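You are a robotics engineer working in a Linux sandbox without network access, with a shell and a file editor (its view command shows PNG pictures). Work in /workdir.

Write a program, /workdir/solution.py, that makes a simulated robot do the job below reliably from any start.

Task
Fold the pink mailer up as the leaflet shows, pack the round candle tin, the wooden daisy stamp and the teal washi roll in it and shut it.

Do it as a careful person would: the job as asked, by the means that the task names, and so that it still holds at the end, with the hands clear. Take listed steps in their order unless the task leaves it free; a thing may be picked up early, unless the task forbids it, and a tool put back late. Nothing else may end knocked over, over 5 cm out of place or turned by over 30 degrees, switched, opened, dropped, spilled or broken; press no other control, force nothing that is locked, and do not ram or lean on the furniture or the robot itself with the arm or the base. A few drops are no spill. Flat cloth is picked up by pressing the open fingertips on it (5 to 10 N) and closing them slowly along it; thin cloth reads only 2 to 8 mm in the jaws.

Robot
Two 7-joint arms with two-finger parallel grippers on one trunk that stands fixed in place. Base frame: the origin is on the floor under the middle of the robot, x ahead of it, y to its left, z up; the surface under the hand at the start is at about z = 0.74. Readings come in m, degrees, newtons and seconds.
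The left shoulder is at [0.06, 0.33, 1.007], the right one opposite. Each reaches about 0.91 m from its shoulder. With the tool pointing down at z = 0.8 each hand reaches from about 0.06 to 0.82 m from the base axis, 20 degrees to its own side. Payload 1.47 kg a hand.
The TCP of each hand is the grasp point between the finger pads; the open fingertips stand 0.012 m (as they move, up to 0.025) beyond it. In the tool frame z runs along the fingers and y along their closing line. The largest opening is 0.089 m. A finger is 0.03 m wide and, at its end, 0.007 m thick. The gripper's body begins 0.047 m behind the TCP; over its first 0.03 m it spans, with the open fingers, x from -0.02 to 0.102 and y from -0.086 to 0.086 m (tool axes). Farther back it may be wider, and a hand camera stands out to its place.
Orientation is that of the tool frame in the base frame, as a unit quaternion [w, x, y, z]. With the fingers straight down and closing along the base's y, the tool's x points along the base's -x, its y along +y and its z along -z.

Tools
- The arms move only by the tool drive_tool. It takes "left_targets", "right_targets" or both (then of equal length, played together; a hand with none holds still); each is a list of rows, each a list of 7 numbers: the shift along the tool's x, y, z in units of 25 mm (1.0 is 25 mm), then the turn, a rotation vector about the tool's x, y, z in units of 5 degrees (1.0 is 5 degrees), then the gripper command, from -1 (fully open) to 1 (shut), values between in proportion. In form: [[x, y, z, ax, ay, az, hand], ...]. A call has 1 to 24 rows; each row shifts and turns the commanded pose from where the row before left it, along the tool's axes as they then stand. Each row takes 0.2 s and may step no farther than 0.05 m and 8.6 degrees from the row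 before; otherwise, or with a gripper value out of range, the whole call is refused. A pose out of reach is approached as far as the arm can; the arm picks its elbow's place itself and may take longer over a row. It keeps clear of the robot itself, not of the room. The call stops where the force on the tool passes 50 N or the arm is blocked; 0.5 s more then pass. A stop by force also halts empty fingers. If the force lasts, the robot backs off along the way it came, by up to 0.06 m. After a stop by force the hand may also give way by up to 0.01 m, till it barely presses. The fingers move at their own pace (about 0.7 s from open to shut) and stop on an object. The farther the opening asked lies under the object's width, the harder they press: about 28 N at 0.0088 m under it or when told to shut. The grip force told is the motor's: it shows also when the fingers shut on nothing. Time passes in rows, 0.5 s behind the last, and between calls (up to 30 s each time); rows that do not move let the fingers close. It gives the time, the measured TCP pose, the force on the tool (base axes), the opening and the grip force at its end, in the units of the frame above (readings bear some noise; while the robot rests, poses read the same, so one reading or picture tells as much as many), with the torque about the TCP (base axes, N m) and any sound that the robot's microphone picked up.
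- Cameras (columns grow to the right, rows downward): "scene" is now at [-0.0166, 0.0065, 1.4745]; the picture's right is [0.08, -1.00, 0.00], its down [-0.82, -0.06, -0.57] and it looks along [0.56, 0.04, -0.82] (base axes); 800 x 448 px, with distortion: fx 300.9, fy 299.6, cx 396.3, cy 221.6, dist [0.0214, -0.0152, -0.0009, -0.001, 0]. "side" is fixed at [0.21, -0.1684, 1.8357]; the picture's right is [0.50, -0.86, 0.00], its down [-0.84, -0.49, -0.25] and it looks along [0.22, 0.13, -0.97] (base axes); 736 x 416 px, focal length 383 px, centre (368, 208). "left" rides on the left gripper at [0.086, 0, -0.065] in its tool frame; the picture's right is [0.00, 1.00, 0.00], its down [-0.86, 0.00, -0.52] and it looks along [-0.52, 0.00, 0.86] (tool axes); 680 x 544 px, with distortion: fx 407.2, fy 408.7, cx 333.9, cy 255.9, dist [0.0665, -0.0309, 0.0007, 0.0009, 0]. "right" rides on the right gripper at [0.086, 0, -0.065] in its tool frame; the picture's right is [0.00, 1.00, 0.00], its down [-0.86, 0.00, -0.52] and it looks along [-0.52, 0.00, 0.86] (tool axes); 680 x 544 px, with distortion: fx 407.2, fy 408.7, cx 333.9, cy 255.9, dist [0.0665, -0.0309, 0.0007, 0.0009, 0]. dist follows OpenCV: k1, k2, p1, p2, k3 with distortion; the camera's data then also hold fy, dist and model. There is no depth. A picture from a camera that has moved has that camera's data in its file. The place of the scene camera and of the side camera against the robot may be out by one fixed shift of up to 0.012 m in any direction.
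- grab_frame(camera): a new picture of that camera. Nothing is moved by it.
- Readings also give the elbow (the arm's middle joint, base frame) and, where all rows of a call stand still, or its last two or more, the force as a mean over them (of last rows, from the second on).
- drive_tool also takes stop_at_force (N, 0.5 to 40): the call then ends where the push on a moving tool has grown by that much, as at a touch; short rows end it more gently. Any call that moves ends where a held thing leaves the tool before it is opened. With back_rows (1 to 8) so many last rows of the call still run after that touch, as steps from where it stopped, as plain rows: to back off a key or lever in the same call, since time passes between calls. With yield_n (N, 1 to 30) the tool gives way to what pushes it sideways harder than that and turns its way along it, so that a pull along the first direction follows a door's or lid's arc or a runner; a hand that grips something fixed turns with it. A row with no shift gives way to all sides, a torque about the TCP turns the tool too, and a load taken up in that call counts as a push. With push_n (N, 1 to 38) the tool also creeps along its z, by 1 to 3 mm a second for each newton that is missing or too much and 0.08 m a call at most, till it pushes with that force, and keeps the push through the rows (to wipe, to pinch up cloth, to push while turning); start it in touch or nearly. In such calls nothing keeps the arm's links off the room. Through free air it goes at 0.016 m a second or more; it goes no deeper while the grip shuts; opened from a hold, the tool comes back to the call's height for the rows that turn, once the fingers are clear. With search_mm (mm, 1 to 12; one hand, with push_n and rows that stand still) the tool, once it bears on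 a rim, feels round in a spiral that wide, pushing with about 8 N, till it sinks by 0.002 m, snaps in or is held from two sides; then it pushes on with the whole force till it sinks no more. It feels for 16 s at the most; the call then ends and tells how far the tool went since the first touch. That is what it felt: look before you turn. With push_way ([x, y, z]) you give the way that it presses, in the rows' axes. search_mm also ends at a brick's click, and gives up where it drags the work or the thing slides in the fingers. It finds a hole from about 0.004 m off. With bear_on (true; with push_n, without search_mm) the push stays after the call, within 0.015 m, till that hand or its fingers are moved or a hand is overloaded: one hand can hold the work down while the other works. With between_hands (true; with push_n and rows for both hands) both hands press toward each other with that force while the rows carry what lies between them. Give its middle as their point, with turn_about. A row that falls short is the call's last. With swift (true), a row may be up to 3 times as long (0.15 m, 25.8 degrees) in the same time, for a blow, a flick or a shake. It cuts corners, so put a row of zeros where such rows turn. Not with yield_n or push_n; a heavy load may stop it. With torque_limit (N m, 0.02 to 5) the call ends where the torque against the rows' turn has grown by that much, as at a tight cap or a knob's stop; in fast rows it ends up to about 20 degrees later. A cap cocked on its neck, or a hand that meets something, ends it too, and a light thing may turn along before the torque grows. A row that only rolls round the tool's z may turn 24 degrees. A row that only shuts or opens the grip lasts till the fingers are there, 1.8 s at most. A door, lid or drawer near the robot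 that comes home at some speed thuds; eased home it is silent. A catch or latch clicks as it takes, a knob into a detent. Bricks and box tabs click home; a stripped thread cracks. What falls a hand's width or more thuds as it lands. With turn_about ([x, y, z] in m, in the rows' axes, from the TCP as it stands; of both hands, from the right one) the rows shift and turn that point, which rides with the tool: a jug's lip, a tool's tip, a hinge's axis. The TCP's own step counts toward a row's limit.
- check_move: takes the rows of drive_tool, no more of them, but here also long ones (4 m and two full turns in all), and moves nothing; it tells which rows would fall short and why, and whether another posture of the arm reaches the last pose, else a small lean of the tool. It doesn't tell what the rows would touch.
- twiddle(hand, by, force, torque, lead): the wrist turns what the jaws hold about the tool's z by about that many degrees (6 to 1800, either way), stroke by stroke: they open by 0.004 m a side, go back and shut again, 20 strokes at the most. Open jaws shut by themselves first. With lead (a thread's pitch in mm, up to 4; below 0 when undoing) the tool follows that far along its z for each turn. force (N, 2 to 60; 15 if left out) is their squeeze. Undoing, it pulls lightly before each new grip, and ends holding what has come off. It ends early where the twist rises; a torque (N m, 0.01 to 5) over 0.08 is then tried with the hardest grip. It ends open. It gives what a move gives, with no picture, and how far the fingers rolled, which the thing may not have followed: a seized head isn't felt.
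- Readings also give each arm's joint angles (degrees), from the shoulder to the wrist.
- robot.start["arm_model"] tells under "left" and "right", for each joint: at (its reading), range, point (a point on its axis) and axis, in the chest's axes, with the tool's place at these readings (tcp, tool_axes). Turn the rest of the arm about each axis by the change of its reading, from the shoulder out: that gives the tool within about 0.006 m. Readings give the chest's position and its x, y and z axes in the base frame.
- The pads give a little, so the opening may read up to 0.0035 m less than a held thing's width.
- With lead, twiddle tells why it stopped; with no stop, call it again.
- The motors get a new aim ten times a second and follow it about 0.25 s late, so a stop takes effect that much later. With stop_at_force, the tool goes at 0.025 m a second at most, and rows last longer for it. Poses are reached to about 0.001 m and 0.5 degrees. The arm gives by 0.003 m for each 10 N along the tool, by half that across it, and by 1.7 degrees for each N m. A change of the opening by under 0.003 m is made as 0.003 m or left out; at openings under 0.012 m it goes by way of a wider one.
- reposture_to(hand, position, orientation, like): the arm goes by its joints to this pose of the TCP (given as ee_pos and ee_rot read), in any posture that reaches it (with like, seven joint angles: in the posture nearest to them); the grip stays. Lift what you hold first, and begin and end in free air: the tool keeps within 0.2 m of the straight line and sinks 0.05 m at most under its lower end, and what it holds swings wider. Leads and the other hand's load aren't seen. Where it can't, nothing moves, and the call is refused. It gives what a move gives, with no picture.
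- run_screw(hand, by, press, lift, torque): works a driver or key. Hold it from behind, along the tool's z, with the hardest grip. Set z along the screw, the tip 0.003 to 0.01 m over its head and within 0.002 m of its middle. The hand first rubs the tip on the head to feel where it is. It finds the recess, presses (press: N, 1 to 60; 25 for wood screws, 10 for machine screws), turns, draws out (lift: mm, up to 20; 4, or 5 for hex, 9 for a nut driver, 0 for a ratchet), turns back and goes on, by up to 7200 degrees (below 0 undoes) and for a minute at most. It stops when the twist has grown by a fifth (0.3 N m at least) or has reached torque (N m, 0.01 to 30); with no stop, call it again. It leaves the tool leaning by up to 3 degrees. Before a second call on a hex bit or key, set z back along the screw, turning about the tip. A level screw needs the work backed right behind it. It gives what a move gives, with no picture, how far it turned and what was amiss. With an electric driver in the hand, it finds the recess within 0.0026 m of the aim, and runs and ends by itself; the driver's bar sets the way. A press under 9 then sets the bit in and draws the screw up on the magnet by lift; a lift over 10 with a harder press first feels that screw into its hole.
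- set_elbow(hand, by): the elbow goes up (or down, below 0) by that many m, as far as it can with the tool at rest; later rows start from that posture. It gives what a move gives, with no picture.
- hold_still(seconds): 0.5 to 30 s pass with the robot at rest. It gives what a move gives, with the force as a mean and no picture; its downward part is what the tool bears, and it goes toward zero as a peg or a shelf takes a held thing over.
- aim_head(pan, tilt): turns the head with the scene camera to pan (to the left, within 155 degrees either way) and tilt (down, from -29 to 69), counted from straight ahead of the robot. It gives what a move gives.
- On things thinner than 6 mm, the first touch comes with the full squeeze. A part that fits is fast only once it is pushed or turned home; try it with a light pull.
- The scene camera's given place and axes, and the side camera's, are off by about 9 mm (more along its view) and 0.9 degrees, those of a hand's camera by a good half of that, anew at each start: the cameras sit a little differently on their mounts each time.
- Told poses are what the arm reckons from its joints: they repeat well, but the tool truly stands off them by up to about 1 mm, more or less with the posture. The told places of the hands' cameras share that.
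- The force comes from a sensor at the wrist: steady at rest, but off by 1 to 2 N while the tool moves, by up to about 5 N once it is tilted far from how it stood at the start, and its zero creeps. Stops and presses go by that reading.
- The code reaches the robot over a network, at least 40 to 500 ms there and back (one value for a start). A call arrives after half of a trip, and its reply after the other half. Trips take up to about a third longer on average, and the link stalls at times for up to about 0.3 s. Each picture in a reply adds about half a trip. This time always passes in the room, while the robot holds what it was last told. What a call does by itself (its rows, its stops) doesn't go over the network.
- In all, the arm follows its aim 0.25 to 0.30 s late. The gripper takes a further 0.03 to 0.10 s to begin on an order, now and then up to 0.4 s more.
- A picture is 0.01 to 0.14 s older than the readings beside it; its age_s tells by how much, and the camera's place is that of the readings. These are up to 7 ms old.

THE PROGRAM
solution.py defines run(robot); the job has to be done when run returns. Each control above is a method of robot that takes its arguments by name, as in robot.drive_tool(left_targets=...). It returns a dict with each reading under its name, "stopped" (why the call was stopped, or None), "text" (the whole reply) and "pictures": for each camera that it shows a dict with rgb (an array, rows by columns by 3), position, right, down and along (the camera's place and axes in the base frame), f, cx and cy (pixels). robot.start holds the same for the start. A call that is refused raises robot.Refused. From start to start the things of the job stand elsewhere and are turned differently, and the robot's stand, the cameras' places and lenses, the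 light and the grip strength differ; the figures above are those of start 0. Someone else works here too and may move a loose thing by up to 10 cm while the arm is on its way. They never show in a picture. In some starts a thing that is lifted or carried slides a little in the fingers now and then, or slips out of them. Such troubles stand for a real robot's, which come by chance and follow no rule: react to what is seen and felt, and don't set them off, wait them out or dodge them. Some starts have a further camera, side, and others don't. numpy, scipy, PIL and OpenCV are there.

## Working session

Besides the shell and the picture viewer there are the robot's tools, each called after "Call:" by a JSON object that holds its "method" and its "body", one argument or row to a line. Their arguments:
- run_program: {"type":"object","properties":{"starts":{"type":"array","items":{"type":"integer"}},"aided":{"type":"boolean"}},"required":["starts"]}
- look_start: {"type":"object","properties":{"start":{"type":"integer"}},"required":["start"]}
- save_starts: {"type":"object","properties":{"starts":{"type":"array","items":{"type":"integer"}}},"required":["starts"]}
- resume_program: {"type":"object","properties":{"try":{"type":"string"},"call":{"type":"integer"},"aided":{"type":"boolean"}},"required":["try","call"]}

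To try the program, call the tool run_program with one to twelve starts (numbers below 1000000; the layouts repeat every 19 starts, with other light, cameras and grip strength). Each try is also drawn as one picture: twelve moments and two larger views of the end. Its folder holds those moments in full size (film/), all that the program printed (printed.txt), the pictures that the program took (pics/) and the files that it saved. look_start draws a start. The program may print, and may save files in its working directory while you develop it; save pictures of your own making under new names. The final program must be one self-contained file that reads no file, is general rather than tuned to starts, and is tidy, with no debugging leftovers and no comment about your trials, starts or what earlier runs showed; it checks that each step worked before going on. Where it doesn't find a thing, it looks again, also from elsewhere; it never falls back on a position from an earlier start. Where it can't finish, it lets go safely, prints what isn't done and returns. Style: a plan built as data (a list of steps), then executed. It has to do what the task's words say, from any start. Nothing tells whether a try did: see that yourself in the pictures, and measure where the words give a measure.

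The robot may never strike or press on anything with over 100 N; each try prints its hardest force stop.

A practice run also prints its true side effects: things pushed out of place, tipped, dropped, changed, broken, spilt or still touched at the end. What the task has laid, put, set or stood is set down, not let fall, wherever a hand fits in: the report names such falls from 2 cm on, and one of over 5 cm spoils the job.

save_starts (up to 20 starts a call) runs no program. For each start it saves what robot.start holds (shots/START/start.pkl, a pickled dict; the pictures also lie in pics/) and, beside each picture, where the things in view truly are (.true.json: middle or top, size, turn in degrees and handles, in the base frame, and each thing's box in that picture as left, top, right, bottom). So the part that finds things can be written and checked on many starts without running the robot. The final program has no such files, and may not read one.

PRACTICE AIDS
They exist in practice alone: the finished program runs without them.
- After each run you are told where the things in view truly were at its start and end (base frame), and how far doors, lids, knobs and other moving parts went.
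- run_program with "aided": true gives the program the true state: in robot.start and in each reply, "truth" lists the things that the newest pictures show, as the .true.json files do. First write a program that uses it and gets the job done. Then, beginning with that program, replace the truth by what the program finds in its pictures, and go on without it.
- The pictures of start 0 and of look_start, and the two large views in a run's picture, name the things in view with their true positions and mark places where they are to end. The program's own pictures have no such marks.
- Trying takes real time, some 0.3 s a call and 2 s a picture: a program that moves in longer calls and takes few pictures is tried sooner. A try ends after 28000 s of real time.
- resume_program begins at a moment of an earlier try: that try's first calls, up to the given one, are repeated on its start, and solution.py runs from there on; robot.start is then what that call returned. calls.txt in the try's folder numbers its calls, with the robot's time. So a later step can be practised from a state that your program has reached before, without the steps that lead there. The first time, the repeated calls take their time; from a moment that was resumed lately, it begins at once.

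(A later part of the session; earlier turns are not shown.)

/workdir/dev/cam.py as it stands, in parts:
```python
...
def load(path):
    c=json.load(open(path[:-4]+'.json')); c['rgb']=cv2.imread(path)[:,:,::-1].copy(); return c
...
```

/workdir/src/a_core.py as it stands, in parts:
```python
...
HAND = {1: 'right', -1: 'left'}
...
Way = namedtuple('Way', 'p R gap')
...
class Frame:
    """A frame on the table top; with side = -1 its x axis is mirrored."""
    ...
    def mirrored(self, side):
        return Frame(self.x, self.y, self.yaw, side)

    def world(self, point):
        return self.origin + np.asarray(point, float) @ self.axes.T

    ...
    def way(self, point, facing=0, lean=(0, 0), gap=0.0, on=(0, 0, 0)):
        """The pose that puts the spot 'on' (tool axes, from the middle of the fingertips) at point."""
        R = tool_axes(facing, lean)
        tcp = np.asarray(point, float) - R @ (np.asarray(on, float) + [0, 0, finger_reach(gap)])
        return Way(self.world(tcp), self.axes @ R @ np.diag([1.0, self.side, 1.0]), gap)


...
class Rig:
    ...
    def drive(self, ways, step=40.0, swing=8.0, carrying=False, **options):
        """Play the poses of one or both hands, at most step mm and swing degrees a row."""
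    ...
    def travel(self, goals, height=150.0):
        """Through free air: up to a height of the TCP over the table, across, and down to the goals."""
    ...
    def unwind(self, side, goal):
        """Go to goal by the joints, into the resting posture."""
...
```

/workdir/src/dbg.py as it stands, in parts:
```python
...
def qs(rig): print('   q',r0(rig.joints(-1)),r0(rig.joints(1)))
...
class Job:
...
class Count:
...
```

```bash
cd /workdir; cat src/b_model.py src/c_fold.py
```

```text
# ---------------------------------------------------------------- the mailer
# Its frame: origin in the middle of the floor panel, y toward the lid, z up from the table.

HALF_LENGTH, HALF_WIDTH, WALL, LID_END = 98.3, 56.5, 57.9, 224.0
EAR_HINGE, WING_HINGE = 95.0, 86.8

Panel = namedtuple('Panel', 'parent outward hinge outline')


def bow(centre, radius, first, last):
    return [(centre[0] + radius * cos(a), centre[1] + radius * sin(a)) for a in span(first, last, 18)]


def both_sides(half):
    return half + [(-x, y) for x, y in reversed(half)]


def blank():
    """Each panel as it lies in the flat blank, with the crease that joins it to its parent."""
    lid_hinge = HALF_WIDTH + WALL
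    panels = {
        'floor': Panel(None, None, None, both_sides([(HALF_LENGTH, -HALF_WIDTH), (HALF_LENGTH, HALF_WIDTH)])),
        'front': Panel('floor', (0, -1), HALF_WIDTH,
                       both_sides([*bow((0, -114), 10, 80, 0), (EAR_HINGE, -114), (EAR_HINGE, -HALF_WIDTH)])),
        'back': Panel('floor', (0, 1), HALF_WIDTH, both_sides([(EAR_HINGE, HALF_WIDTH), (EAR_HINGE, lid_hinge)])),
        'lid': Panel('back', (0, 1), lid_hinge, both_sides([(WING_HINGE, lid_hinge), (WING_HINGE, LID_END)])),
        'tuck': Panel('lid', (0, 1), LID_END, both_sides([(82.5, LID_END), *bow((62.5, 255), 20, 0, 90)])),
    }
    ear = [(EAR_HINGE, 59), (146, 59), (146, 97), (122, 110), (EAR_HINGE, 111)]
    for side in (1, -1):
        parts = {
            ('ear', side, -1): ('front', EAR_HINGE, [(x, -y) for x, y in ear]),
            ('ear', side, 1): ('back', EAR_HINGE, ear),
            ('outer', side): ('floor', HALF_LENGTH,
                              [(HALF_LENGTH, -HALF_WIDTH), (156.3, -HALF_WIDTH), (156.3, HALF_WIDTH), (HALF_LENGTH, HALF_WIDTH)]),
            ('top', side): (('outer', side), 156.3, [(156.3, -53), (163.2, -53), (163.2, 53), (156.3, 53)]),
            ('inner', side): (('top', side), 163.2, [(163.2, -52), (218, -50), (218, 50), (163.2, 52)]),
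            ('wing', side): ('lid', WING_HINGE, [*bow((WING_HINGE, 166), 49, -90, 0), (135.8, 200), (WING_HINGE, 217)]),
        }
        for name, (parent, hinge, outline) in parts.items():
            panels[name] = Panel(parent, (side, 0), hinge, [(side * x, y) for x, y in outline])
    return panels


PANELS = blank()


def placements(angles):
    """For each panel the turn and shift that take it from the flat blank to its folded place."""
    placed = {'floor': (np.eye(3), np.zeros(3))}
    for name, panel in PANELS.items():
        if panel.parent:
            outward = np.array([*panel.outward, 0.0])
            pivot = outward * panel.hinge + CARD / 2 * UP
            fold = turn(np.cross(outward, UP), angles.get(name, 0.0))
            R, t = placed[panel.parent]
            placed[name] = (R @ fold, t + R @ (pivot - fold @ pivot))
    return placed

# ---------------------------------------------------------------- folding



def aside(job, side):
    return job.box.mirrored(side).way((230, 0, 190))


def hold(job, side, spot, facing, lean, force, height=150.0):
    """Bear on the card with shut fingers; spot, facing, lean and force as for the right hand."""
    frame = job.box.mirrored(side)
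    rise = CARD + tip_extent(tool_axes(facing, lean), UP)
    way = frame.way((*spot, rise), facing, lean)
    job.rig.travel({side: shifted(way, 30 * UP)}, height)
    job.rig.press(side, way, frame.axes @ np.array(force, float))


def let_go(job, side):
    job.rig.ease(side)
    job.rig.travel({side: aside(job, side)})


def touch_table(rig, side, way):
    """Feel for the table under a pose whose fingertips are at its level; returns how much higher it is."""
    rig.move(side, shifted(way, 6 * UP), step=12)
    rig.settle(side)
    rig.move(side, shifted(way, -rig.give(side) @ (5 * UP)), step=3)
    found = rig.pose(side).p[2] - way.p[2]
    if found > 1.9:
        raise Trouble('the fingers came down on something')
    return found if rig.force(side)[2] > 1.5 else 0.0


def shove(job, goal, corners):
    """Slide the flat blank to goal, caged by fingers in two opposite inner corners of its outline."""
    rig, start = job.rig, job.box
    swing = wrap(goal.yaw - start.yaw)

    def cage(t, slack, z):
        box = Frame(start.x + t * (goal.x - start.x), start.y + t * (goal.y - start.y), start.yaw + t * swing)
        ways = {}
        for side, (corner, normals) in corners.items():
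            R = tool_axes(-90 * side)
            normals = np.array(normals, float)
            clear = [tip_extent(R, box.axes @ [*n, 0]) + slack for n in normals]
            tip = box.world([*(corner + np.linalg.solve(normals, clear)), z[side]])
            ways[side] = Way(tip + finger_reach(0) * UP, R, 0.0)
        return ways

    level = {side: 0.0 for side in HAND}
    landing = cage(0, 7, level)
    rig.travel({side: shifted(way, 25 * UP) for side, way in landing.items()})
    level = {side: touch_table(rig, side, way) + 0.6 for side, way in landing.items()}
    count = max(np.hypot(goal.x - start.x, goal.y - start.y) / 12, abs(swing) / 3, 1)
    path = [cage(0, 7, level), *(cage(t, 0.8, level) for t in span(0, 1, 1 / count))]
    rig.drive({side: [ways[side] for ways in path] for side in HAND}, step=14)
    show(job, 'shoved')
    away = cage(1, 7, level)
    rig.drive({side: [away[side], shifted(away[side], 30 * UP)] for side in HAND}, step=15)


def front_wall(job, side):
    rig, frame = job.rig, job.box.mirrored(side)
    hold(job, -side, (5, 16), 0, (30, 5), (0, -3, 28))

    def at(y, z, lean):
        return frame.way((55, y, z), 90, (0, lean), on=(15, 0, 0))

    def arc(angle):
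        return at(-HALF_WIDTH - 48 * cos(angle) - 1.5 * sin(angle), 1.5 + 48 * sin(angle) - 1.5 * cos(angle), -25)

    rig.travel({side: at(-130, 20, -25)})
    rig.move(side, at(-125, -17, -25), at(-104, -17, -25), *map(arc, span(-10, 105, 11)), step=12)
    for _ in range(2):
        rig.move(side, at(-30, 46, -15), at(-12, 42, -5), at(3, 32, 0), step=10)
        rig.insist(side, at(8, 21, 0), 12, 17)
        show(job, 'over')
        rig.move(side, at(-5, 40, 0), at(-35, 45, -25), at(-60, 49, -25), step=15)
    rig.move(side, at(-90, 50, -25), step=15)
    show(job, 'front')
    rig.travel({side: aside(job, side)})
    let_go(job, -side)


def swung(frame, way, pivot, axis, angle):
    """A pose turned about a line of the frame."""
    R = turn(frame.axes @ axis * frame.side, angle)
    pivot = frame.world(pivot)
    return Way(pivot + R @ (way.p - pivot), R @ way.R, way.gap)


def crease_back(job, side, goal):
    rig, frame = job.rig, job.box.mirrored(side)
    hold(job, -side, (55, 78), 0, (30, 0), (0, 0, 22))
    grip = frame.way((55, -HALF_WIDTH, 30))
    rig.travel({side: shifted(grip, 45 * UP, 36)})
    rig.move(side, shifted(grip, 0, 36), step=15)
    rig.move(side, grip)
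    show(job, 'pinched %.1f' % rig.opening(side))

    def raised(angle):
        return swung(frame, grip, (0, HALF_WIDTH, 1.5), (1, 0, 0), -angle)

    rig.move(side, *map(raised, span(0, 50, 4)))
    show(job, 'up')
    rig.move(side, *map(raised, span(50, 20, 5)))
    let_go(job, -side)
    rig.move(side, *map(raised, span(20, 1, 4)))
    placed = goal.mirrored(side).way((55, -HALF_WIDTH, 30))
    rig.move(side, shifted(placed, UP), placed, step=12)
    show(job, 'placed')
    rig.nudge(side, 0, 30)
    rig.travel({side: aside(job, side)})


def back_wall(job, side):
    rig, frame = job.rig, job.box.mirrored(side)
    hold(job, -side, (-30, -13), 270, (0, -20), (0, 2, 28))
    show(job, 'held'); job.look(); frame = job.box.mirrored(side)

    def at(angle, radius, x, lean):
        point = (x, HALF_WIDTH + radius * cos(angle) + 1.5 * sin(angle), 1.5 + radius * sin(angle) - 1.5 * cos(angle))
        return frame.way(point, 90, lean, on=(-15, 0, 0))

    rig.travel({side: frame.way((110, 228, 50), 90, (40, 8), on=(-15, 0, 0))})
    rig.move(side, at(10, 165, 91, (40, 8)), *(at(a, 145, 91, (40, 8)) for a in span(12, 50, 7)),
             *(at(a, 140, 88, (40, 8)) for a in span(57, 85, 7)), at(92, 125, 80, (38, 18)),
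             at(95, 95, 65, (30, 22)), at(97, 70, 50, (25, 24)), at(100, 52, 42, (20, 25)), step=15)
    show(job, 'B100')
    give = rig.give(side) @ frame.axes
    for _ in range(2):
        rig.move(side, *(shifted(at(a, 52, 36, (8, 25)), -give @ [0, 5, up]) for a, up in ((115, 2), (130, 6), (145, 10))), step=8)
        rig.insist(side, at(160, 52, 36, (8, 25)), 20, 26)
        show(job, 'Bover')
        rig.dwell(3)
        rig.move(side, *(at(a, 50, 38, (10, 27)) for a in span(150, 100, 10)), step=10)
    rig.move(side, at(95, 50, 55, (28, 25)), at(75, 55, 75, (42, 22)), step=10)
    show(job, 'released')
    rig.move(side, *(frame.way(p, 90, (45, 15)) for p in ((95, 118, 35), (180, 125, 50))))
    rig.travel({side: aside(job, side)})
    let_go(job, -side)


def ear_way(frame, end, angle, radius=34.0):
    """The shut fingers against the outer face of an ear that stands at this angle."""
    late = np.clip((angle - 30) / 110, 0, 1)
    lean = (40 - 15 * late, -22 * late * end)
    along = np.array([cos(angle), -end * sin(angle), 0])
    normal = np.array([sin(angle), end * cos(angle), 0])
    rise = 18 + tip_extent(tool_axes(180, lean), UP)
    hinge = np.array([EAR_HINGE, end * (HALF_WIDTH + 2), rise])
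    return frame.way(hinge + radius * along + (CARD / 2 + tip_extent(tool_axes(180, lean), normal)) * normal, 180, lean)


def ear(job, side, end):
    rig, frame = job.rig, job.box.mirrored(side)
    first = ear_way(frame, end, 15)
    behind = shifted(first, frame.axes @ [-5, 62 * end, 0])
    rig.travel({side: shifted(behind, frame.axes @ [30, 0, 30])})
    rig.move(side, behind, first, *(ear_way(frame, end, a) for a in span(30, 164, 15)), step=12)
    show(job, 'e over')
    rig.move(side, *(ear_way(frame, end, a, 30) for a in span(155, 50, 15)), step=12)
    rig.nudge(side, frame.axes @ [40, 0, 40])
    show(job, 'back')


def crease_side(job, side):
    rig, frame = job.rig, job.box.mirrored(side)
    grip = frame.way((50, -HALF_WIDTH, 18))
    rig.travel({side: shifted(grip, 55 * UP, 36)})
    rig.move(side, shifted(grip, 0, 36), step=15)
    rig.move(side, grip)
    show(job, 'pinched %.1f' % rig.opening(side))

    def rolled(angle):
        return swung(frame, shifted(grip, UP * min(angle / 5, 2)), (HALF_LENGTH, 0, 1.5), (0, 1, 0), angle)

    rig.move(side, *map(rolled, span(0, 52, 4)))
    show(job, 'up'); print(rig.reading(side, 'wrist_torque'))
    rig.move(side, *map(rolled, span(52, 0, 6)))
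    rig.nudge(side, 0, 30)
    rig.nudge(side, 60 * UP)
    show(job, 'down')


def side_wall(job, side):
    rig, frame = job.rig, job.box.mirrored(side)

    def inner_tip(x, z, lean, gap):
        return frame.way((x, 0, z), 90, (lean, -6), gap, on=(0, -gap / 2, 0))

    def under(angle, radius, gap):
        return inner_tip(HALF_LENGTH + radius * cos(angle), radius * sin(angle), 42, gap)

    def over(angle, reach, lean):
        top = min(max(angle / 2, angle - 12), 98)
        x = HALF_LENGTH - 6.9 * sin(top) - reach * sin(angle) + 1.5 * cos(angle)
        z = 59.5 + 6.9 * cos(top) + reach * cos(angle) + 1.5 * sin(angle)
        return inner_tip(x, z, lean, (100.3 - x) / cos(lean) if angle > 65 else 60)

    rig.travel({side: under(14, 150, 0)})
    rig.move(side, under(5, 135, 0), under(6, 106, 0),
             *(under(a, 104, np.clip(1.2 * (a - 25), 0, 60)) for a in span(12, 90, 6)), step=12); fine(job, side, 'up')
    rig.move(side, *(over(a, np.interp(a, (110, 150), (40, 47)), np.interp(a, (60, 150), (42, 3))) for a in span(15, 150, 6)), step=8)
    fine(job, side, f'{rig.opening(side):.0f}')
    for gap, z in ((30, 14), (27, 14), (24, 16), (21, 18.5), (18, 21), (15, 23.5), (12, 26)):
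        rig.move(side, inner_tip(100.3 - gap, z, 0, gap)); fine(job, side, f'{gap} {rig.opening(side):.0f}')
    rig.move(side, frame.way((95, 0, 27), 90, (0, -6)))
    fine(job, side, f'{rig.opening(side):.1f}'); show(job, '')
    rig.nudge(side, 0, 24); fine(job, side, 'open')
    rig.nudge(side, 46 * UP)
    top = frame.way((95, 0, 61), 90, (0, -3))
    rig.move(side, shifted(top, 12 * UP, 24), shifted(top, 10 * UP))
    rig.heard = ''
    rig.move(side, top, shifted(top, -28 * rig.give(side) @ UP), step=4)
    show(job, 'pressed')
    rig.move(side, top, shifted(top, 20 * UP), step=8)
    show(job, 'done')
```

```bash
cd /workdir; cat src/c_lid.py src/dbg.py; cat dev/m.sh dev/cam.py dev/clr.py
```

```text
def lid_axes(tilt):
    """Columns: across the lid, along it from its hinge, and out of its inner face; tilt is forward from upright."""
    return turn((1, 0, 0), tilt) @ np.array([[1.0, 0, 0], [0, 0, -1], [0, 1, 0]])


LID_HINGE = np.array([0, HALF_WIDTH, WALL + CARD / 2])
LID_LENGTH = LID_END - HALF_WIDTH - WALL


def wing(job, side):
    rig, frame = job.rig, job.box.mirrored(side)

    def at(angle, tilt, off=0.0):
        lean = np.interp(angle, (0, 90, 170), (45, 35, 15)), np.interp(angle, (0, 90, 170), (15, 0, -10))
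        axes = lid_axes(tilt)
        normal = axes @ [sin(angle), 0, -cos(angle)]
        point = LID_HINGE + axes @ [WING_HINGE + 36 * cos(angle), 62, 36 * sin(angle)]
        return frame.way(point + normal * (CARD / 2 + off + tip_extent(tool_axes(90, lean), normal)), 90, lean)

    behind = at(0, -35, 22)
    rig.travel({side: shifted(behind, frame.axes @ [45, 0, 35])}, 220)
    rig.move(side, behind, at(0, -35), step=15); show(job, 'behind')
    rig.move(side, *(at(*p) for p in ((5, -20), (10, -5), (15, 5), (30, 8), (45, 8), (60, 8), (75, 6))), step=8); show(job, 75)
    if np.linalg.norm(rig.force(side)) > 14: raise Trouble('hard')
    rig.move(side, *(at(*p) for p in ((90, 0), (105, -10), (115, -25), (120, -40), (120, -55))), step=8); show(job, 120)
    if np.linalg.norm(rig.force(side)) > 14: raise Trouble('hard')
    rig.move(side, *(at(*p) for p in ((125, -70), (135, -76), (150, -76))), step=8); show(job, 150)
    rig.move(side, at(120, -60), at(100, -45), at(80, -35), at(75, -35, 25), step=12); show(job, 'back')


def tuck(job, side):
    rig, frame = job.rig, job.box.mirrored(side)

    def at(tilt, angle, lean, gap, reach=20.0):
        """The rear fingertip on the back of the tuck."""
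        point = LID_HINGE + lid_axes(tilt) @ [0, LID_LENGTH, 0] + lid_axes(tilt + angle) @ [30, reach, -CARD / 2]
        way = frame.way(point, 0, (0, -lean), gap, on=(0, -max(gap, CARD) / 2, 0))
        return swung(frame, way, point, lid_axes(lean)[:, 2], -18)

    fork = frame.way((30, 150, 160), 0, (18, 0), 80)
    rig.travel({side: shifted(fork, 50 * UP)}, 240)
    rig.move(side, fork, step=15); show(job, 'fork')
    rig.move(side, frame.way((30, 105, 170), 0, (18, 0), 70), at(-10, 10, 0, 50), at(-10, 10, 0, 25), at(-10, 10, 0, 0), step=12)
    show(job, 'pinched %.1f' % rig.opening(side))
    rig.move(side, *(at(-10 - 60 * u, 10 + 100 * u, 40 * u, 0) for u in span(0, 1, 0.08)), step=10); show(job, 'folded')
    rig.dwell(3)
    rig.move(side, *(at(-70 + 36 * u, 110 - 58 * u, 40 - 22 * u, 0) for u in span(0, 1, 0.15)), step=10)
    rig.nudge(side, 0, 30)
    rig.nudge(side, -45 * rig.aim[side].R[:, 2]); show(job, 'off')


def overfold_tuck(job, side):
    rig, frame = job.rig, job.box.mirrored(side)

    def at(tilt, angle, off=0.0):
        axes = lid_axes(tilt + angle)
        point = LID_HINGE + lid_axes(tilt) @ [0, LID_LENGTH, 0] + axes @ [25, 36, 0]
        normal = -axes[:, 2]
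        return frame.way(point + normal * (CARD / 2 + off + tip_extent(tool_axes(0, (15, 0)), normal)), 0, (15, 0))

    behind = at(-35, 45, 30)
    rig.travel({side: shifted(behind, 40 * UP)}, 240)
    rig.move(side, behind, step=15)
    for p in ((-35, 48), (-25, 55), (-15, 63), (-8, 80), (-15, 100), (-35, 120), (-48, 130), (-60, 143), (-70, 158), (-76, 172)):
        rig.move(side, at(*p), step=8); show(job, p)
        if np.linalg.norm(rig.force(side)) > 18: break
    rig.move(side, at(-60, 143), at(-42, 115), at(-35, 90), at(-35, 85, 25), step=12); show(job, 'off')


def shut(job, side):
    rig, frame = job.rig, job.box.mirrored(side)
    other = job.box.mirrored(-side)
    spot = other.way((HALF_LENGTH + CARD / 2, 0, WALL + CARD), 0, (20, 0), 64, on=(-7, 0, 0))
    rig.travel({-side: shifted(spot, 30 * UP)})
    rig.press(-side, spot, 24 * UP); show(job, 'held')

    def on_lid(tilt, reach):
        return LID_HINGE + lid_axes(tilt) @ [0, reach, -CARD / 2]

    def behind(tilt, reach, gap, lean=0.0):
        return frame.way(on_lid(tilt, reach), 0, (0, -lean), gap, on=(0, -gap / 2, 0))

    def astride(tilt, reach, angle, radius=31):
        front = LID_HINGE + lid_axes(tilt) @ [0, LID_LENGTH, 0] + lid_axes(tilt + angle) @ [0, radius, -CARD / 2]
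        _, ahead, down = on_lid(tilt, reach) - front
        return behind(tilt, reach, np.hypot(ahead, down), np.degrees(np.arctan2(down, ahead)))

    fork = frame.way((0, 152, 128), 0, (0, 0), 86, on=(0, -43, 0))
    rig.travel({side: shifted(fork, 75 * UP)}, 240)
    rig.move(side, fork, step=15); show(job, 'fork')
    rig.move(side, *(behind(t, 88, 80) for t in span(-20, 15, 9)), step=12); show(job, 15)
    rig.move(side, *(behind(t, 88, 76) for t in span(25, 55, 10)), step=8); show(job, 55)
    rig.move(side, *(astride(*p) for p in ((55, 86, 55), (55, 83, 70, 29), (55, 80, 85, 27), (55, 76, 100, 25), (56, 72, 114, 24), (62, 72, 114, 24))), step=6); show(job, 62)
    for p in ((69, 72, 112, 24), (74, 72, 108, 22), (78, 72, 102, 20), (78, 72, 90, 18), (78, 74, 75, 14)):
        rig.move(side, astride(*p), step=6); show(job, p)
        if np.linalg.norm(rig.force(side)) > 14: raise Trouble('hard')
    rig.move(side, behind(78, 78, 48, 8), behind(79, 84, 54, 0), step=6); show(job, 'let')
    for t in (84, 88, 91, 94, 97):
        rig.move(side, behind(t, 88, 54), step=6); show(job, t)
    rig.move(side, behind(75, 88, 64), step=6); show(job, 'off')
    rig.nudge(side, 60 * UP); show(job, 'off')
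np.set_printoptions(suppress=True,linewidth=200)
SH={'front wall':'F','back wall':'B','left front ear':'eLF','right front ear':'eRF','left back ear':'eLB','right back ear':'eRB','left outer wall':'oL','right outer wall':'oR','left wall top':'tL','right wall top':'tR','left inner wall':'iL','right inner wall':'iR','lid':'lid','left lid wing':'wL','right lid wing':'wR','tuck flap':'tuck'}
def r1(v): return np.round(v,1).tolist()
def r0(v): return np.round(v).astype(int).tolist()
_ri=Rig.__init__
def _init(s,robot):
    if 'arm_model' not in robot.start:
        for k in ('arm_model','chest position','chest axes'): robot.start.setdefault(k,ST10[k])
    _ri(s,robot)
Rig.__init__=_init
def grab(rig,c):
    r=rig.robot.grab_frame(camera=c)
    if 'truth' in r: rig.last['truth']=r['truth']
    return r
def true_box(rig):
    m=[t for t in rig.last.get('truth',[]) if t['name']=='pink mailer']
    if not m: return None
    return Frame(m[0]['centre'][0]*1000,m[0]['centre'][1]*1000,m[0]['yaw'])
def true_angles(rig): return {SH.get(t['name'][12:]):t['now'] for t in rig.last.get('truth',[]) if 'moves' in t}
def show(job,label):
    rig=job.rig; T=true_angles(rig); B=job.box.mirrored(1)
    m=[t for t in rig.last.get('truth',[]) if t['name']=='pink mailer']
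    box=(r0(B.local(np.array(m[0]['centre'])*1000)),r1(wrap(m[0]['yaw']-B.yaw)),m[0]['tilt']) if m else ''
    S=job.__dict__.setdefault('seen',{}); ch=[k for k in SH.values() if k in T and abs(T[k]-S.get(k,0))>1.5]; S.update({k:T[k] for k in ch})
    if box==S.get('box'): box=''
    else: S['box']=box
    print(label,'|',' '.join(f"{k}={T[k]:.0f}" for k in ch),'|',box,
      *[f"{n}{r0(B.local(tip_of(rig.pose(s))))}{r0(rig.force(s)@B.axes)}" for n,s in (('L',-1),('R',1)) if rig.pose(s).p[2]<TABLE+190])
def qs(rig): print('   q',r0(rig.joints(-1)),r0(rig.joints(1)))
def hand_balls(gap):
    e=finger_reach(gap); g=gap/2; B=[]
    for sg in (-1,1):
        B+=[(x,sg*(g+5),s-e,8) for x in (-8,8) for s in (8,22,36)]
        B+=[(0,sg*(g+15),52-e,14),(0,sg*(38+0.39*gap),45+0.2*gap,15)]
        B+=[(0,sg*24,s,30) for s in (76,105)]+[(0,sg*10,140,38)]
    B+=[(-40,0,104,22),(92,0,83,20),(62,0,108,8),(0,0,180,42),(0,0,225,48)]
    return np.array(B,float)
def balls(A,q,gap):
    p,R,P,X=A.forward(q); H=hand_balls(gap)
    C=[np.c_[p+(H[:,:3]*[1,1,-1])@R.T,H[:,3]]]
    C.append([[*(P[5]+k*30*X[5]),50] for k in (-1,1)])
    C.append([[*(P[5]+(P[3]-P[5])*t),55] for t in np.linspace(0.15,1,7)])
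    C.append([[*(P[3]+(P[1]-P[3])*t),65] for t in np.linspace(0.2,1,5)])
    return np.vstack(C)
_drive=Rig.drive
def _d2(s,ways,*a,**kw):
    n=len(s.heard); _drive(s,ways,*a,**kw)
    for l in s.heard[n:].split('\n'):
        if l.strip() and not l.startswith(('left_','right_','chest','head ','time')) and 'joints allow' not in l: print('   >>',l[:160])
    a,c=[balls(s.arm[h],s.joints(h),s.opening(h)) for h in HAND]
    D=np.linalg.norm(a[:,None,:3]-c[None,:,:3],axis=2)-a[:,None,3]-c[None,:,3]
    if D.min()<15: print('   NEAR',round(D.min()),r0(np.unravel_index(D.argmin(),D.shape)))
    for h in ways:
        A=s.arm[h]; q=s.joints(h); m=np.minimum(q-A.low,A.high-q)
        if m.min()<4: print('   LIMIT',HAND[h],r0(q))
Rig.drive=_d2
class Job:
    def __init__(s,robot):
        s.rig=Rig(robot); s.box=true_box(s.rig)
        if s.box is None: s.look()
    def look(s,cam='scene'):
        grab(s.rig,cam); s.box=true_box(s.rig) or s.box
class Count:
    def __init__(s,robot,n=0): s._r=robot; s.n=n; s.start=robot.start; s.Refused=robot.Refused
    def __getattr__(s,k):
        f=getattr(s._r,k)
        def g(**kw): s.n+=1; return f(**kw)
        return g
_show=show
def show(job,label): _show(job,f"#{getattr(job.rig.robot,'n','')} {label}")
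def guarded(f):
    def run(robot):
        try: f(robot)
        except Trouble as e: print('TROUBLE',str(e)[:170])
    return run
def fine(job,side,label=''):
    rig=job.rig; T=true_angles(rig); B=job.box.mirrored(side); s='R' if side>0 else 'L'
    print(label,r1([T.get(k+s,np.nan) for k in 'oti']),r1(B.local(tip_of(rig.pose(side)))),r1(rig.force(side)@B.axes))
#!/bin/bash
cd /workdir; cat dev/st10.py src/a_core.py src/b_*.py src/dbg.py src/c_*.py - > solution.py; python -m py_compile solution.py
import json,cv2,numpy as np
def load(path):
    c=json.load(open(path[:-4]+'.json')); c['rgb']=cv2.imread(path)[:,:,::-1].copy(); return c
def project(c,P):
    P=np.asarray(P,float); d=P-np.array(c['position'])
    x=d@np.array(c['right']); y=d@np.array(c['down']); z=d@np.array(c['along'])
    x=x/z;y=y/z
    k1,k2,p1,p2,k3=c.get('dist',[0]*5); r2=x*x+y*y; f=1+k1*r2+k2*r2*r2+k3*r2**3
    xd=x*f+2*p1*x*y+p2*(r2+2*x*x); yd=y*f+p1*(r2+2*y*y)+2*p2*x*y
    return np.stack([c['cx']+c['f']*xd,c['cy']+c.get('fy',c['f'])*yd],-1)
def rect(c,o,ex,ey,xr,yr,res):
    xs=np.arange(xr[0],xr[1],res); ys=np.arange(yr[1],yr[0],-res)
    X,Y=np.meshgrid(xs,ys); P=np.array(o)+X[...,None]*np.array(ex)+Y[...,None]*np.array(ey)
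    uv=project(c,P).astype(np.float32)
    return cv2.remap(c['rgb'],uv[...,0],uv[...,1],cv2.INTER_CUBIC)
import sys
for f in ('dev/st10.py','src/a_core.py','src/b_model.py','src/dbg.py'): exec(open('/workdir/'+f).read())
def hand_pts(gap):
    e=finger_reach(gap); g=gap/2; P=[]; N=[]
    def add(n,xs,ys,ss):
        for x in xs:
            for y in ys:
                for s in ss: P.append((x,y,e-s)); N.append(n)
    for sg in (-1,1):
        add('tip',(-15,0,15),(sg*g,sg*(g+6.5)),(0,5,10))
        add('fing',(-15,0,15),(sg*g,sg*(g+13)),(18,27,36,45))
        for t in (.25,.5,.75,1): add('link',(-15,0,15),(sg*((g+13)*(1-t)+t*(52+0.39*gap)),),(45+t*(20+0.1*gap),))
        add('link',(-15,15),(sg*(52+0.3*gap),),(80,95))
    add('body',(-27,0,27),(-52,-26,0,26,52),(74,90,105)); add('body',(-38,0,38),(-52,0,52),(125,145,165,190))
    add('block',(-57,),(-20,0,20),(110,128,147))
    for a in range(0,360,45):
        add('cam',(92+20*cos(a),),(-20,0,20),(107+20*sin(a),)); add('l6',(48*cos(a),),(48*sin(a),),(220,260))
    return np.array(P),N
def clearance(way,angles,frame,skip=(),lim=8):
    P,N=hand_pts(way.gap); P=frame.local(way.p+P@way.R.T); out={}
    i=P[:,2].argmin()
    if N[i] not in('tip','fing') and P[i,2]<30: out['table']=(N[i],round(P[i,2]))
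    for name,(R,t) in placements(angles).items():
        if name in skip: continue
        Q=(P-t)@R; poly=np.array(PANELS[name].outline,np.float32)
        d2=np.array([max(0,-cv2.pointPolygonTest(poly,(float(q[0]),float(q[1])),True)) for q in Q])
        h=Q[:,2]-CARD/2; d=np.hypot(d2,h)-CARD/2; i=d.argmin(); ins=(d2==0)&(np.abs(h)<25)
        cross=ins.any() and h[ins].min()<0<h[ins].max()
        if cross: out[name]=('CROSS',round(min(-h[ins].min(),h[ins].max())))
        elif d[i]<lim: out[name]=(N[i],round(d[i]))
    return out
def hh(w1,w2):
    a=w1.p+hand_pts(w1.gap)[0]@w1.R.T; b=w2.p+hand_pts(w2.gap)[0]@w2.R.T
    return round(np.linalg.norm(a[:,None]-b[None],axis=2).min())
```

```bash
cd /workdir; ls start0/pics shots/10 shots/10/pics v | head -80; ls runs | tail -3; ls runs/068 runs/068/*; cat shots/10/pics/000_scene.true.json | head -c 3000
```

```text
shots/10:
pics
start.pkl

shots/10/pics:
000_left.json
000_left.png
000_left.true.json
000_right.json
000_right.png
000_right.true.json
000_scene.json
000_scene.png
000_scene.true.json
000_side.json
000_side.png
000_side.true.json

start0/pics:
000_left.json
000_left.png
000_right.json
000_right.png
000_scene.json
000_scene.png
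000_side.json
000_side.png

v:
a.png
all_a.png
b.png
ov0.png
ov1.png
ov2.png
ov3.png
066_start10
067_start10
068_start10
{"time_s": 0.0, "things": [{"name": "pink mailer", "centre": [0.484, -0.014, 0.741], "size": [0.196, 0.113, 0.003], "yaw": -90.0, "tilt": 0, "foot_top_z": [0.74, 0.743], "box": [358, 231, 431, 268]}, {"name": "round candle tin", "centre": [0.559, -0.463, 0.751], "size": [0.053, 0.053, 0.022], "yaw": 125.0, "tilt": 0, "foot_top_z": [0.74, 0.762], "box": [533, 211, 554, 228]}, {"name": "pink mailer inside", "top": [0.488, -0.014, 0.743], "size": [0.152, 0.086], "yaw": -90.0}, {"name": "wooden daisy stamp", "centre": [0.558, 0.318, 0.749], "size": [0.052, 0.038, 0.018], "yaw": 98.0, "tilt": 0, "foot_top_z": [0.74, 0.758], "box": [269, 222, 289, 238]}, {"name": "washi roll", "centre": [0.74, -0.199, 0.748], "size": [0.046, 0.046, 0.016], "yaw": 161.0, "tilt": 0, "foot_top_z": [0.74, 0.756], "box": [438, 175, 453, 188]}, {"name": "pink mailer left outer wall", "centre": [0.483, 0.114, 0.741], "moves": "turns", "axis": [1.0, 0.0, 0.0], "pivot": [0.483, 0.085, 0.741], "now": -0.0, "shut_open": [90.0, 0.0], "box": [336, 234, 359, 270]}, {"name": "pink mailer left wall top", "centre": [0.483, 0.146, 0.741], "moves": "turns", "axis": [1.0, 0.0, 0.0], "pivot": [0.483, 0.143, 0.741], "now": 0.0, "shut_open": [90.0, 0.0], "box": [334, 235, 339, 268]}, {"name": "pink mailer left front ear", "centre": [0.399, 0.106, 0.741], "handles": [[0.403, 0.125, 0.741]], "moves": "turns", "axis": [1.0, 0.0, 0.0], "pivot": [0.397, 0.081, 0.741], "now": -0.0, "shut_open": [90.0, 0.0], "box": [339, 269, 359, 287]}, {"name": "pink mailer left inner wall", "centre": [0.483, 0.178, 0.741], "handles": [[0.483, 0.199, 0.741]], "moves": "turns", "axis": [1.0, 0.0, 0.0], "pivot": [0.483,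 0.149, 0.741], "now": 0.0, "shut_open": [90.0, 0.0], "box": [313, 235, 337, 268]}, {"name": "pink mailer right inner wall", "centre": [0.485, -0.205, 0.741], "handles": [[0.485, -0.226, 0.741]], "moves": "turns", "axis": [-1.0, 0.0, 0.0], "pivot": [0.485, -0.177, 0.741], "now": 0.0, "shut_open": [90.0, 0.0], "box": [449, 230, 475, 263]}, {"name": "washi roll", "centre": [0.47, 0.26, 0.748], "size": [0.046, 0.046, 0.016], "yaw": 0.0, "tilt": 0, "foot_top_z": [0.74, 0.756], "box": [284, 246, 303, 264]}, {"name": "pink mailer left back ear", "centre": [0.567, 0.106, 0.741], "handles": [[0.563, 0.126, 0.741]], "moves": "turns", "axis": [1.0, 0.0, 0.0], "pivot": [0.57, 0.082, 0.741], "now": 0.0, "shut_open": [90.0, 0.0], "box": [342, 219, 361, 234]}, {"name": "pink mailer right wall top", "centre": [0.484, -0.174, 0.741], "moves": "turns", "axis": [-1.0, 0.0, 0.0], "pivot": [0.484, -0.17, 0.741], "now": 0.0, "shut_open": [90.0, 0.0], "box": [446, 231, 455, 263]}, {"name": "pink mailer right front ear", "centre": [0.4, -0.134, 0.741], "handles": [[0.404, -0.153, 0.741]], "moves": "turns", "axis": [-1.0, 0.0, 0.0], "pivot": [0.398, -0.109, 0.741], "now": -0.0, "shut_open": [90.0, 0.0], "box": [430, 264, 451, 283]}, {"name": "pink mailer front wall", "centre": [0.399, -0.014, 0.741], "moves": "turns", "axisls: cannot access 'runs/068': No such file or directory
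ls: cannot access 'runs/068/*': No such file or directory
```

View /workdir/start0/pics/000_scene.png

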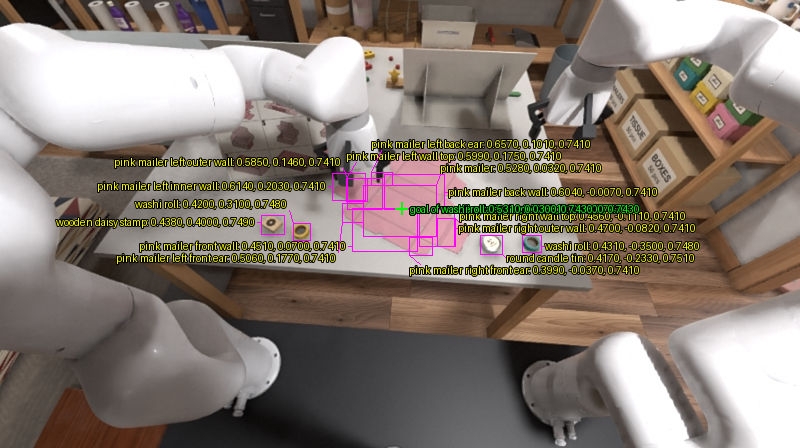

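```bash
cd /workdir; cat dev/mont.py; python dev/mont.py v/a.png 2 680 shots/10/pics/000_left.png shots/10/pics/000_right.png shots/2/pics/000_left.png shots/16/pics/000_left.png; ls runs/068_start10 runs/068_start10/*| head -50; cat shots/10/pics/000_left.json
```

```text
import sys,cv2,numpy as np
out=sys.argv[1]; cols=int(sys.argv[2]); w=int(sys.argv[3]); fs=sys.argv[4:]
L=[]
for f in fs:
    i=cv2.imread(f); i=cv2.resize(i,(w,int(i.shape[0]*w/i.shape[1])),interpolation=cv2.INTER_AREA if w<i.shape[1] else cv2.INTER_CUBIC)
    cv2.putText(i,'/'.join(f.split('/')[-3::2])[:-4],(4,16),0,0.5,(0,255,0),1); L.append(i)
h=max(i.shape[0] for i in L)
L=[np.vstack([i,np.zeros((h-i.shape[0],w,3),np.uint8)]) for i in L]
while len(L)%cols: L.append(np.zeros_like(L[0]))
cv2.imwrite(out,np.vstack([np.hstack(L[i:i+cols]) for i in range(0,len(L),cols)]))
runs/068_start10/calls.txt
runs/068_start10/film.png
runs/068_start10/printed.txt
runs/068_start10/solution.py

runs/068_start10:
calls.txt
film
film.png
pics
printed.txt
solution.py

runs/068_start10/film:
00_0s.png
01_11s.png
02_12s.png
03_23s.png
04_29s.png
05_35s.png
06_42s.png
07_48s.png
08_54s.png
09_66s.png
10_66s.png
11_77s.png

runs/068_start10/pics:
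000_left.json
000_left.png
000_right.json
000_right.png
000_scene.json
000_scene.png
000_side.json
000_side.png
005_scene.json
005_scene.png
018_scene.json
018_scene.png
032_scene.json
032_scene.png
045_scene.json
045_scene.png
{"position": [0.3575, 0.1299, 1.084], "right": [0.0011, 1.0, 0.0007], "down": [0.8574, -0.0014, 0.5148], "along": [0.5148, 0.0, -0.8574], "f": 407.2, "cx": 333.9, "cy": 255.9, "fy": 408.7, "dist": [0.0665, -0.0309, 0.0007, 0.0009, 0], "model": "radial", "age_s": 0.053}
```

View /workdir/v/a.png

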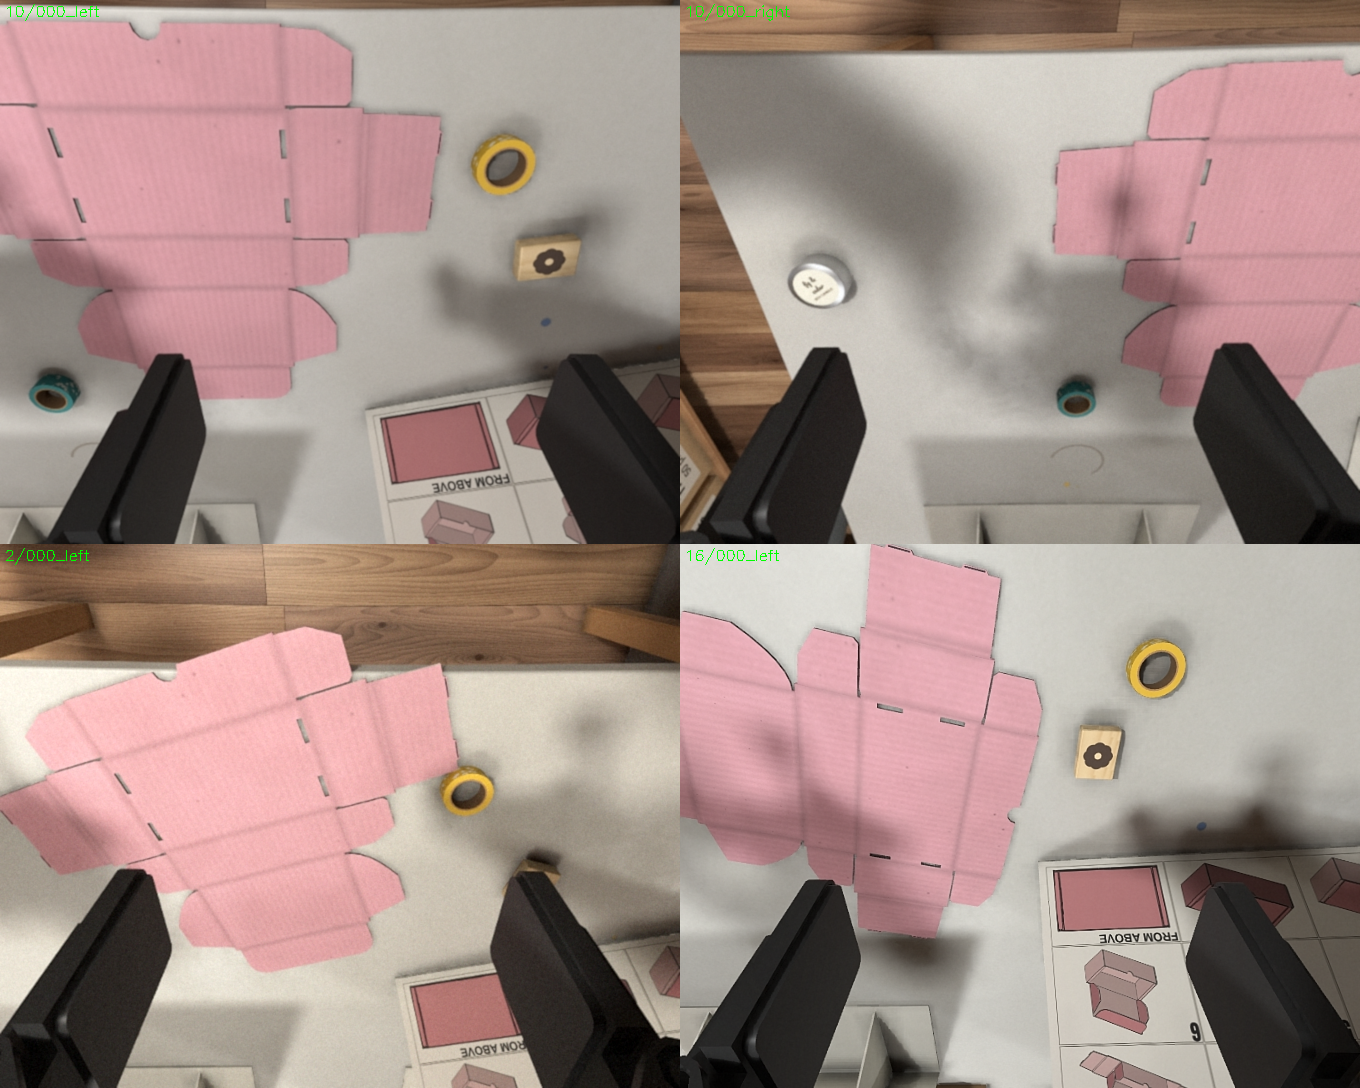

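```bash
cd /workdir; df -h . | tail -1; du -sh runs; python - <<'E'
import json,glob
for n in range(19):
    T={}
    for c in ('scene','side','left','right'):
        for t in json.load(open(f'shots/{n}/pics/000_{c}.true.json'))['things']:
            if 'moves' not in t: T[(t['name'],tuple(t.get('centre',t.get('top'))))]=t
    print(n,' | '.join(f"{k[0].split()[-1]} {[round(v*1000) for v in k[1][:2]]}"+(f" {t['yaw']:.0f}" if k[0].split()[-1] in('mailer','stamp') else '')+('' if k[0].split()[-1] in('mailer','stamp','roll','tin') else str(t['size'])+str(t['yaw'])) for k,t in sorted(T.items()) if 'inside' not in k[0]), {tuple(t['size']) for t in T.values()} if n in (0,7,16) else '')
E
cat dev/st10.py | head -c 300
```

```text
/dev/vda        252G  1.9G   80G   3% /
425M	runs
0 mailer [528, 32] -117 | tin [417, -233] | roll [420, 310] | roll [431, -350] | stamp [438, 400] 62 {(0.046, 0.046, 0.016), (0.053, 0.053, 0.022), (0.196, 0.113, 0.003), (0.052, 0.038, 0.018), (0.152, 0.086)}
1 mailer [515, 97] -101 | tin [401, -287] | roll [470, 360] | roll [575, -146] | stamp [546, 380] 160 
2 mailer [568, 226] -72 | tin [714, -148] | roll [531, -97] | roll [570, 460] | stamp [685, 548] 164 
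3 mailer [574, 62] -80 | tin [734, -223] | roll [520, 360] | roll [591, -330] | stamp [540, 435] 167 
4 mailer [635, 100] 151 | tin [426, -180] | roll [470, 410] | roll [596, -300] | stamp [605, 437] -54 
5 mailer [602, 93] -88 | tin [595, -205] | roll [520, 410] | roll [731, -109] | stamp [576, 499] 112 
6 mailer [488, 72] -112 | tin [539, -207] | roll [408, -210] | roll [420, 410] | stamp [504, 387] 174 
7 mailer [521, 107] -76 | tin [402, -104] | roll [420, 360] | roll [453, -270] | stamp [516, 398] -150 {(0.046, 0.046, 0.016), (0.053, 0.053, 0.022), (0.196, 0.113, 0.003), (0.052, 0.038, 0.018), (0.152, 0.086)}
8 mailer [456, 72] -81 | tin [681, -190] | roll [378, -184] | stamp [564, 392] -173 
9 mailer [549, 147] 51 | tin [352, -11] | roll [420, 460] | roll [454, -148] | stamp [468, 546] -15 
10 mailer [484, -14] -90 | tin [559, -463] | roll [470, 260] | roll [740, -199] | stamp [558, 318] 98 
11 mailer [483, -113] -77 | tin [626, -289] | roll [392, -318] | stamp [540, 377] 7 
12 mailer [524, 17] -133 | tin [505, -231] | roll [613, -270] | stamp [542, 431] 28 
13 mailer [463, -62] -90 | tin [562, -467] | roll [470, 260] | roll [709, -289] | stamp [630, 256] 46 
14 mailer [481, -44] -124 | tin [475, -315] | roll [420, 310] | roll [583, -313] | stamp [417, 154] 101 
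15 mailer [546, 126] -87 | tin [840, -39] | roll [562, -230] | roll [570, 410] | stamp [560, 546] 143 
16 mailer [554, 228] 167 | tin [346, -69] | roll [420, 460] | roll [433, -118] | stamp [499, 418] 177 {(0.046, 0.046, 0.016), (0.053, 0.053, 0.022), (0.196, 0.113, 0.003), (0.052, 0.038, 0.018), (0.152, 0.086)}
17 mailer [531, 37] -119 | tin [560, -204] | roll [520, 310] | roll [527, -382] | stamp [602, 332] -109 
18 mailer [597, -46] -116 | tin [756, -336] | roll [570, 260] | roll [611, -254] | stamp [677, 263] 68 
ST10={"arm_model": {"left": {"at": [50.72, -9.08, -21.58, 117.43, -3.52, 71.15, -149.53], "range": [[-175.0, 175.0], [-116.0, 118.0], [-175.0, 175.0], [-3.0, 181.0], [-175.0, 175.0], [-95.0, 178.0], [-175.0, 175.0]], "point": [[0.06, 0.33, 0.0], [0.06, 0.33, 0.0], [0.0307, 0.3658, 0.2893], [0.0762, 
```

```bash
cd /workdir; cat >> src/dbg.py <<'E'
import pickle
LOG=[]
def snap(job,label,cams=('left','right','scene')):
    rig=job.rig; out=[]; T={}
    for c in cams:
        r=rig.robot.grab_frame(camera=c); p=dict(r['pictures'][c]); p['png']=cv2.imencode('.png',p.pop('rgb')[:,:,::-1])[1]; out.append((c,p))
        for t in r.get('truth',[]): T[(t['name'],tuple(t.get('centre',[0])) if t['name']=='washi roll' else 0)]=t
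    rig.last['truth']=list(T.values())
    LOG.append(dict(label=label,pics=out,truth=list(T.values()),last={k:v for k,v in rig.last.items() if k not in('pictures','truth')},start={k:rig.robot.start[k] for k in ('arm_model','chest position','chest axes')}))
    pickle.dump(LOG[-1],open(f'snap{len(LOG):03d}.pkl','wb'))
E
dev/m.sh <<'E'
@guarded
def run(robot):
    job=Job(Count(robot,0)); rig=job.rig
    desk=Frame(0,0,-90)
    rig.drive({s:[Way(np.array([400.0,-300*s,1060]),rig.aim[s].R,88.7)] for s in HAND})
    for s in HAND: rig.unwind(s,desk.mirrored(s).way((420,470,310),90,(0,-35),88.7))
    rig.last=rig.robot.aim_head(pan=0,tilt=52); qs(rig)
    snap(job,'wide')
    m=job.box.world((0,55,0)); c=Frame(np.clip(m[0],480,540),np.clip(m[1],-80,100),-90)
    for k,(p,f,l) in enumerate((((200,0,270),180,(45,0)),((140,-20,290),90,(15,-25)),((130,0,290),0,(0,0)))):
        rig.travel({s:c.mirrored(s).way(p,f,l,88.7) for s in HAND}); qs(rig)
        snap(job,f'cal{k}',('left','right'))
    print(rig.last['time'])
E
```

```text
(no output)
```

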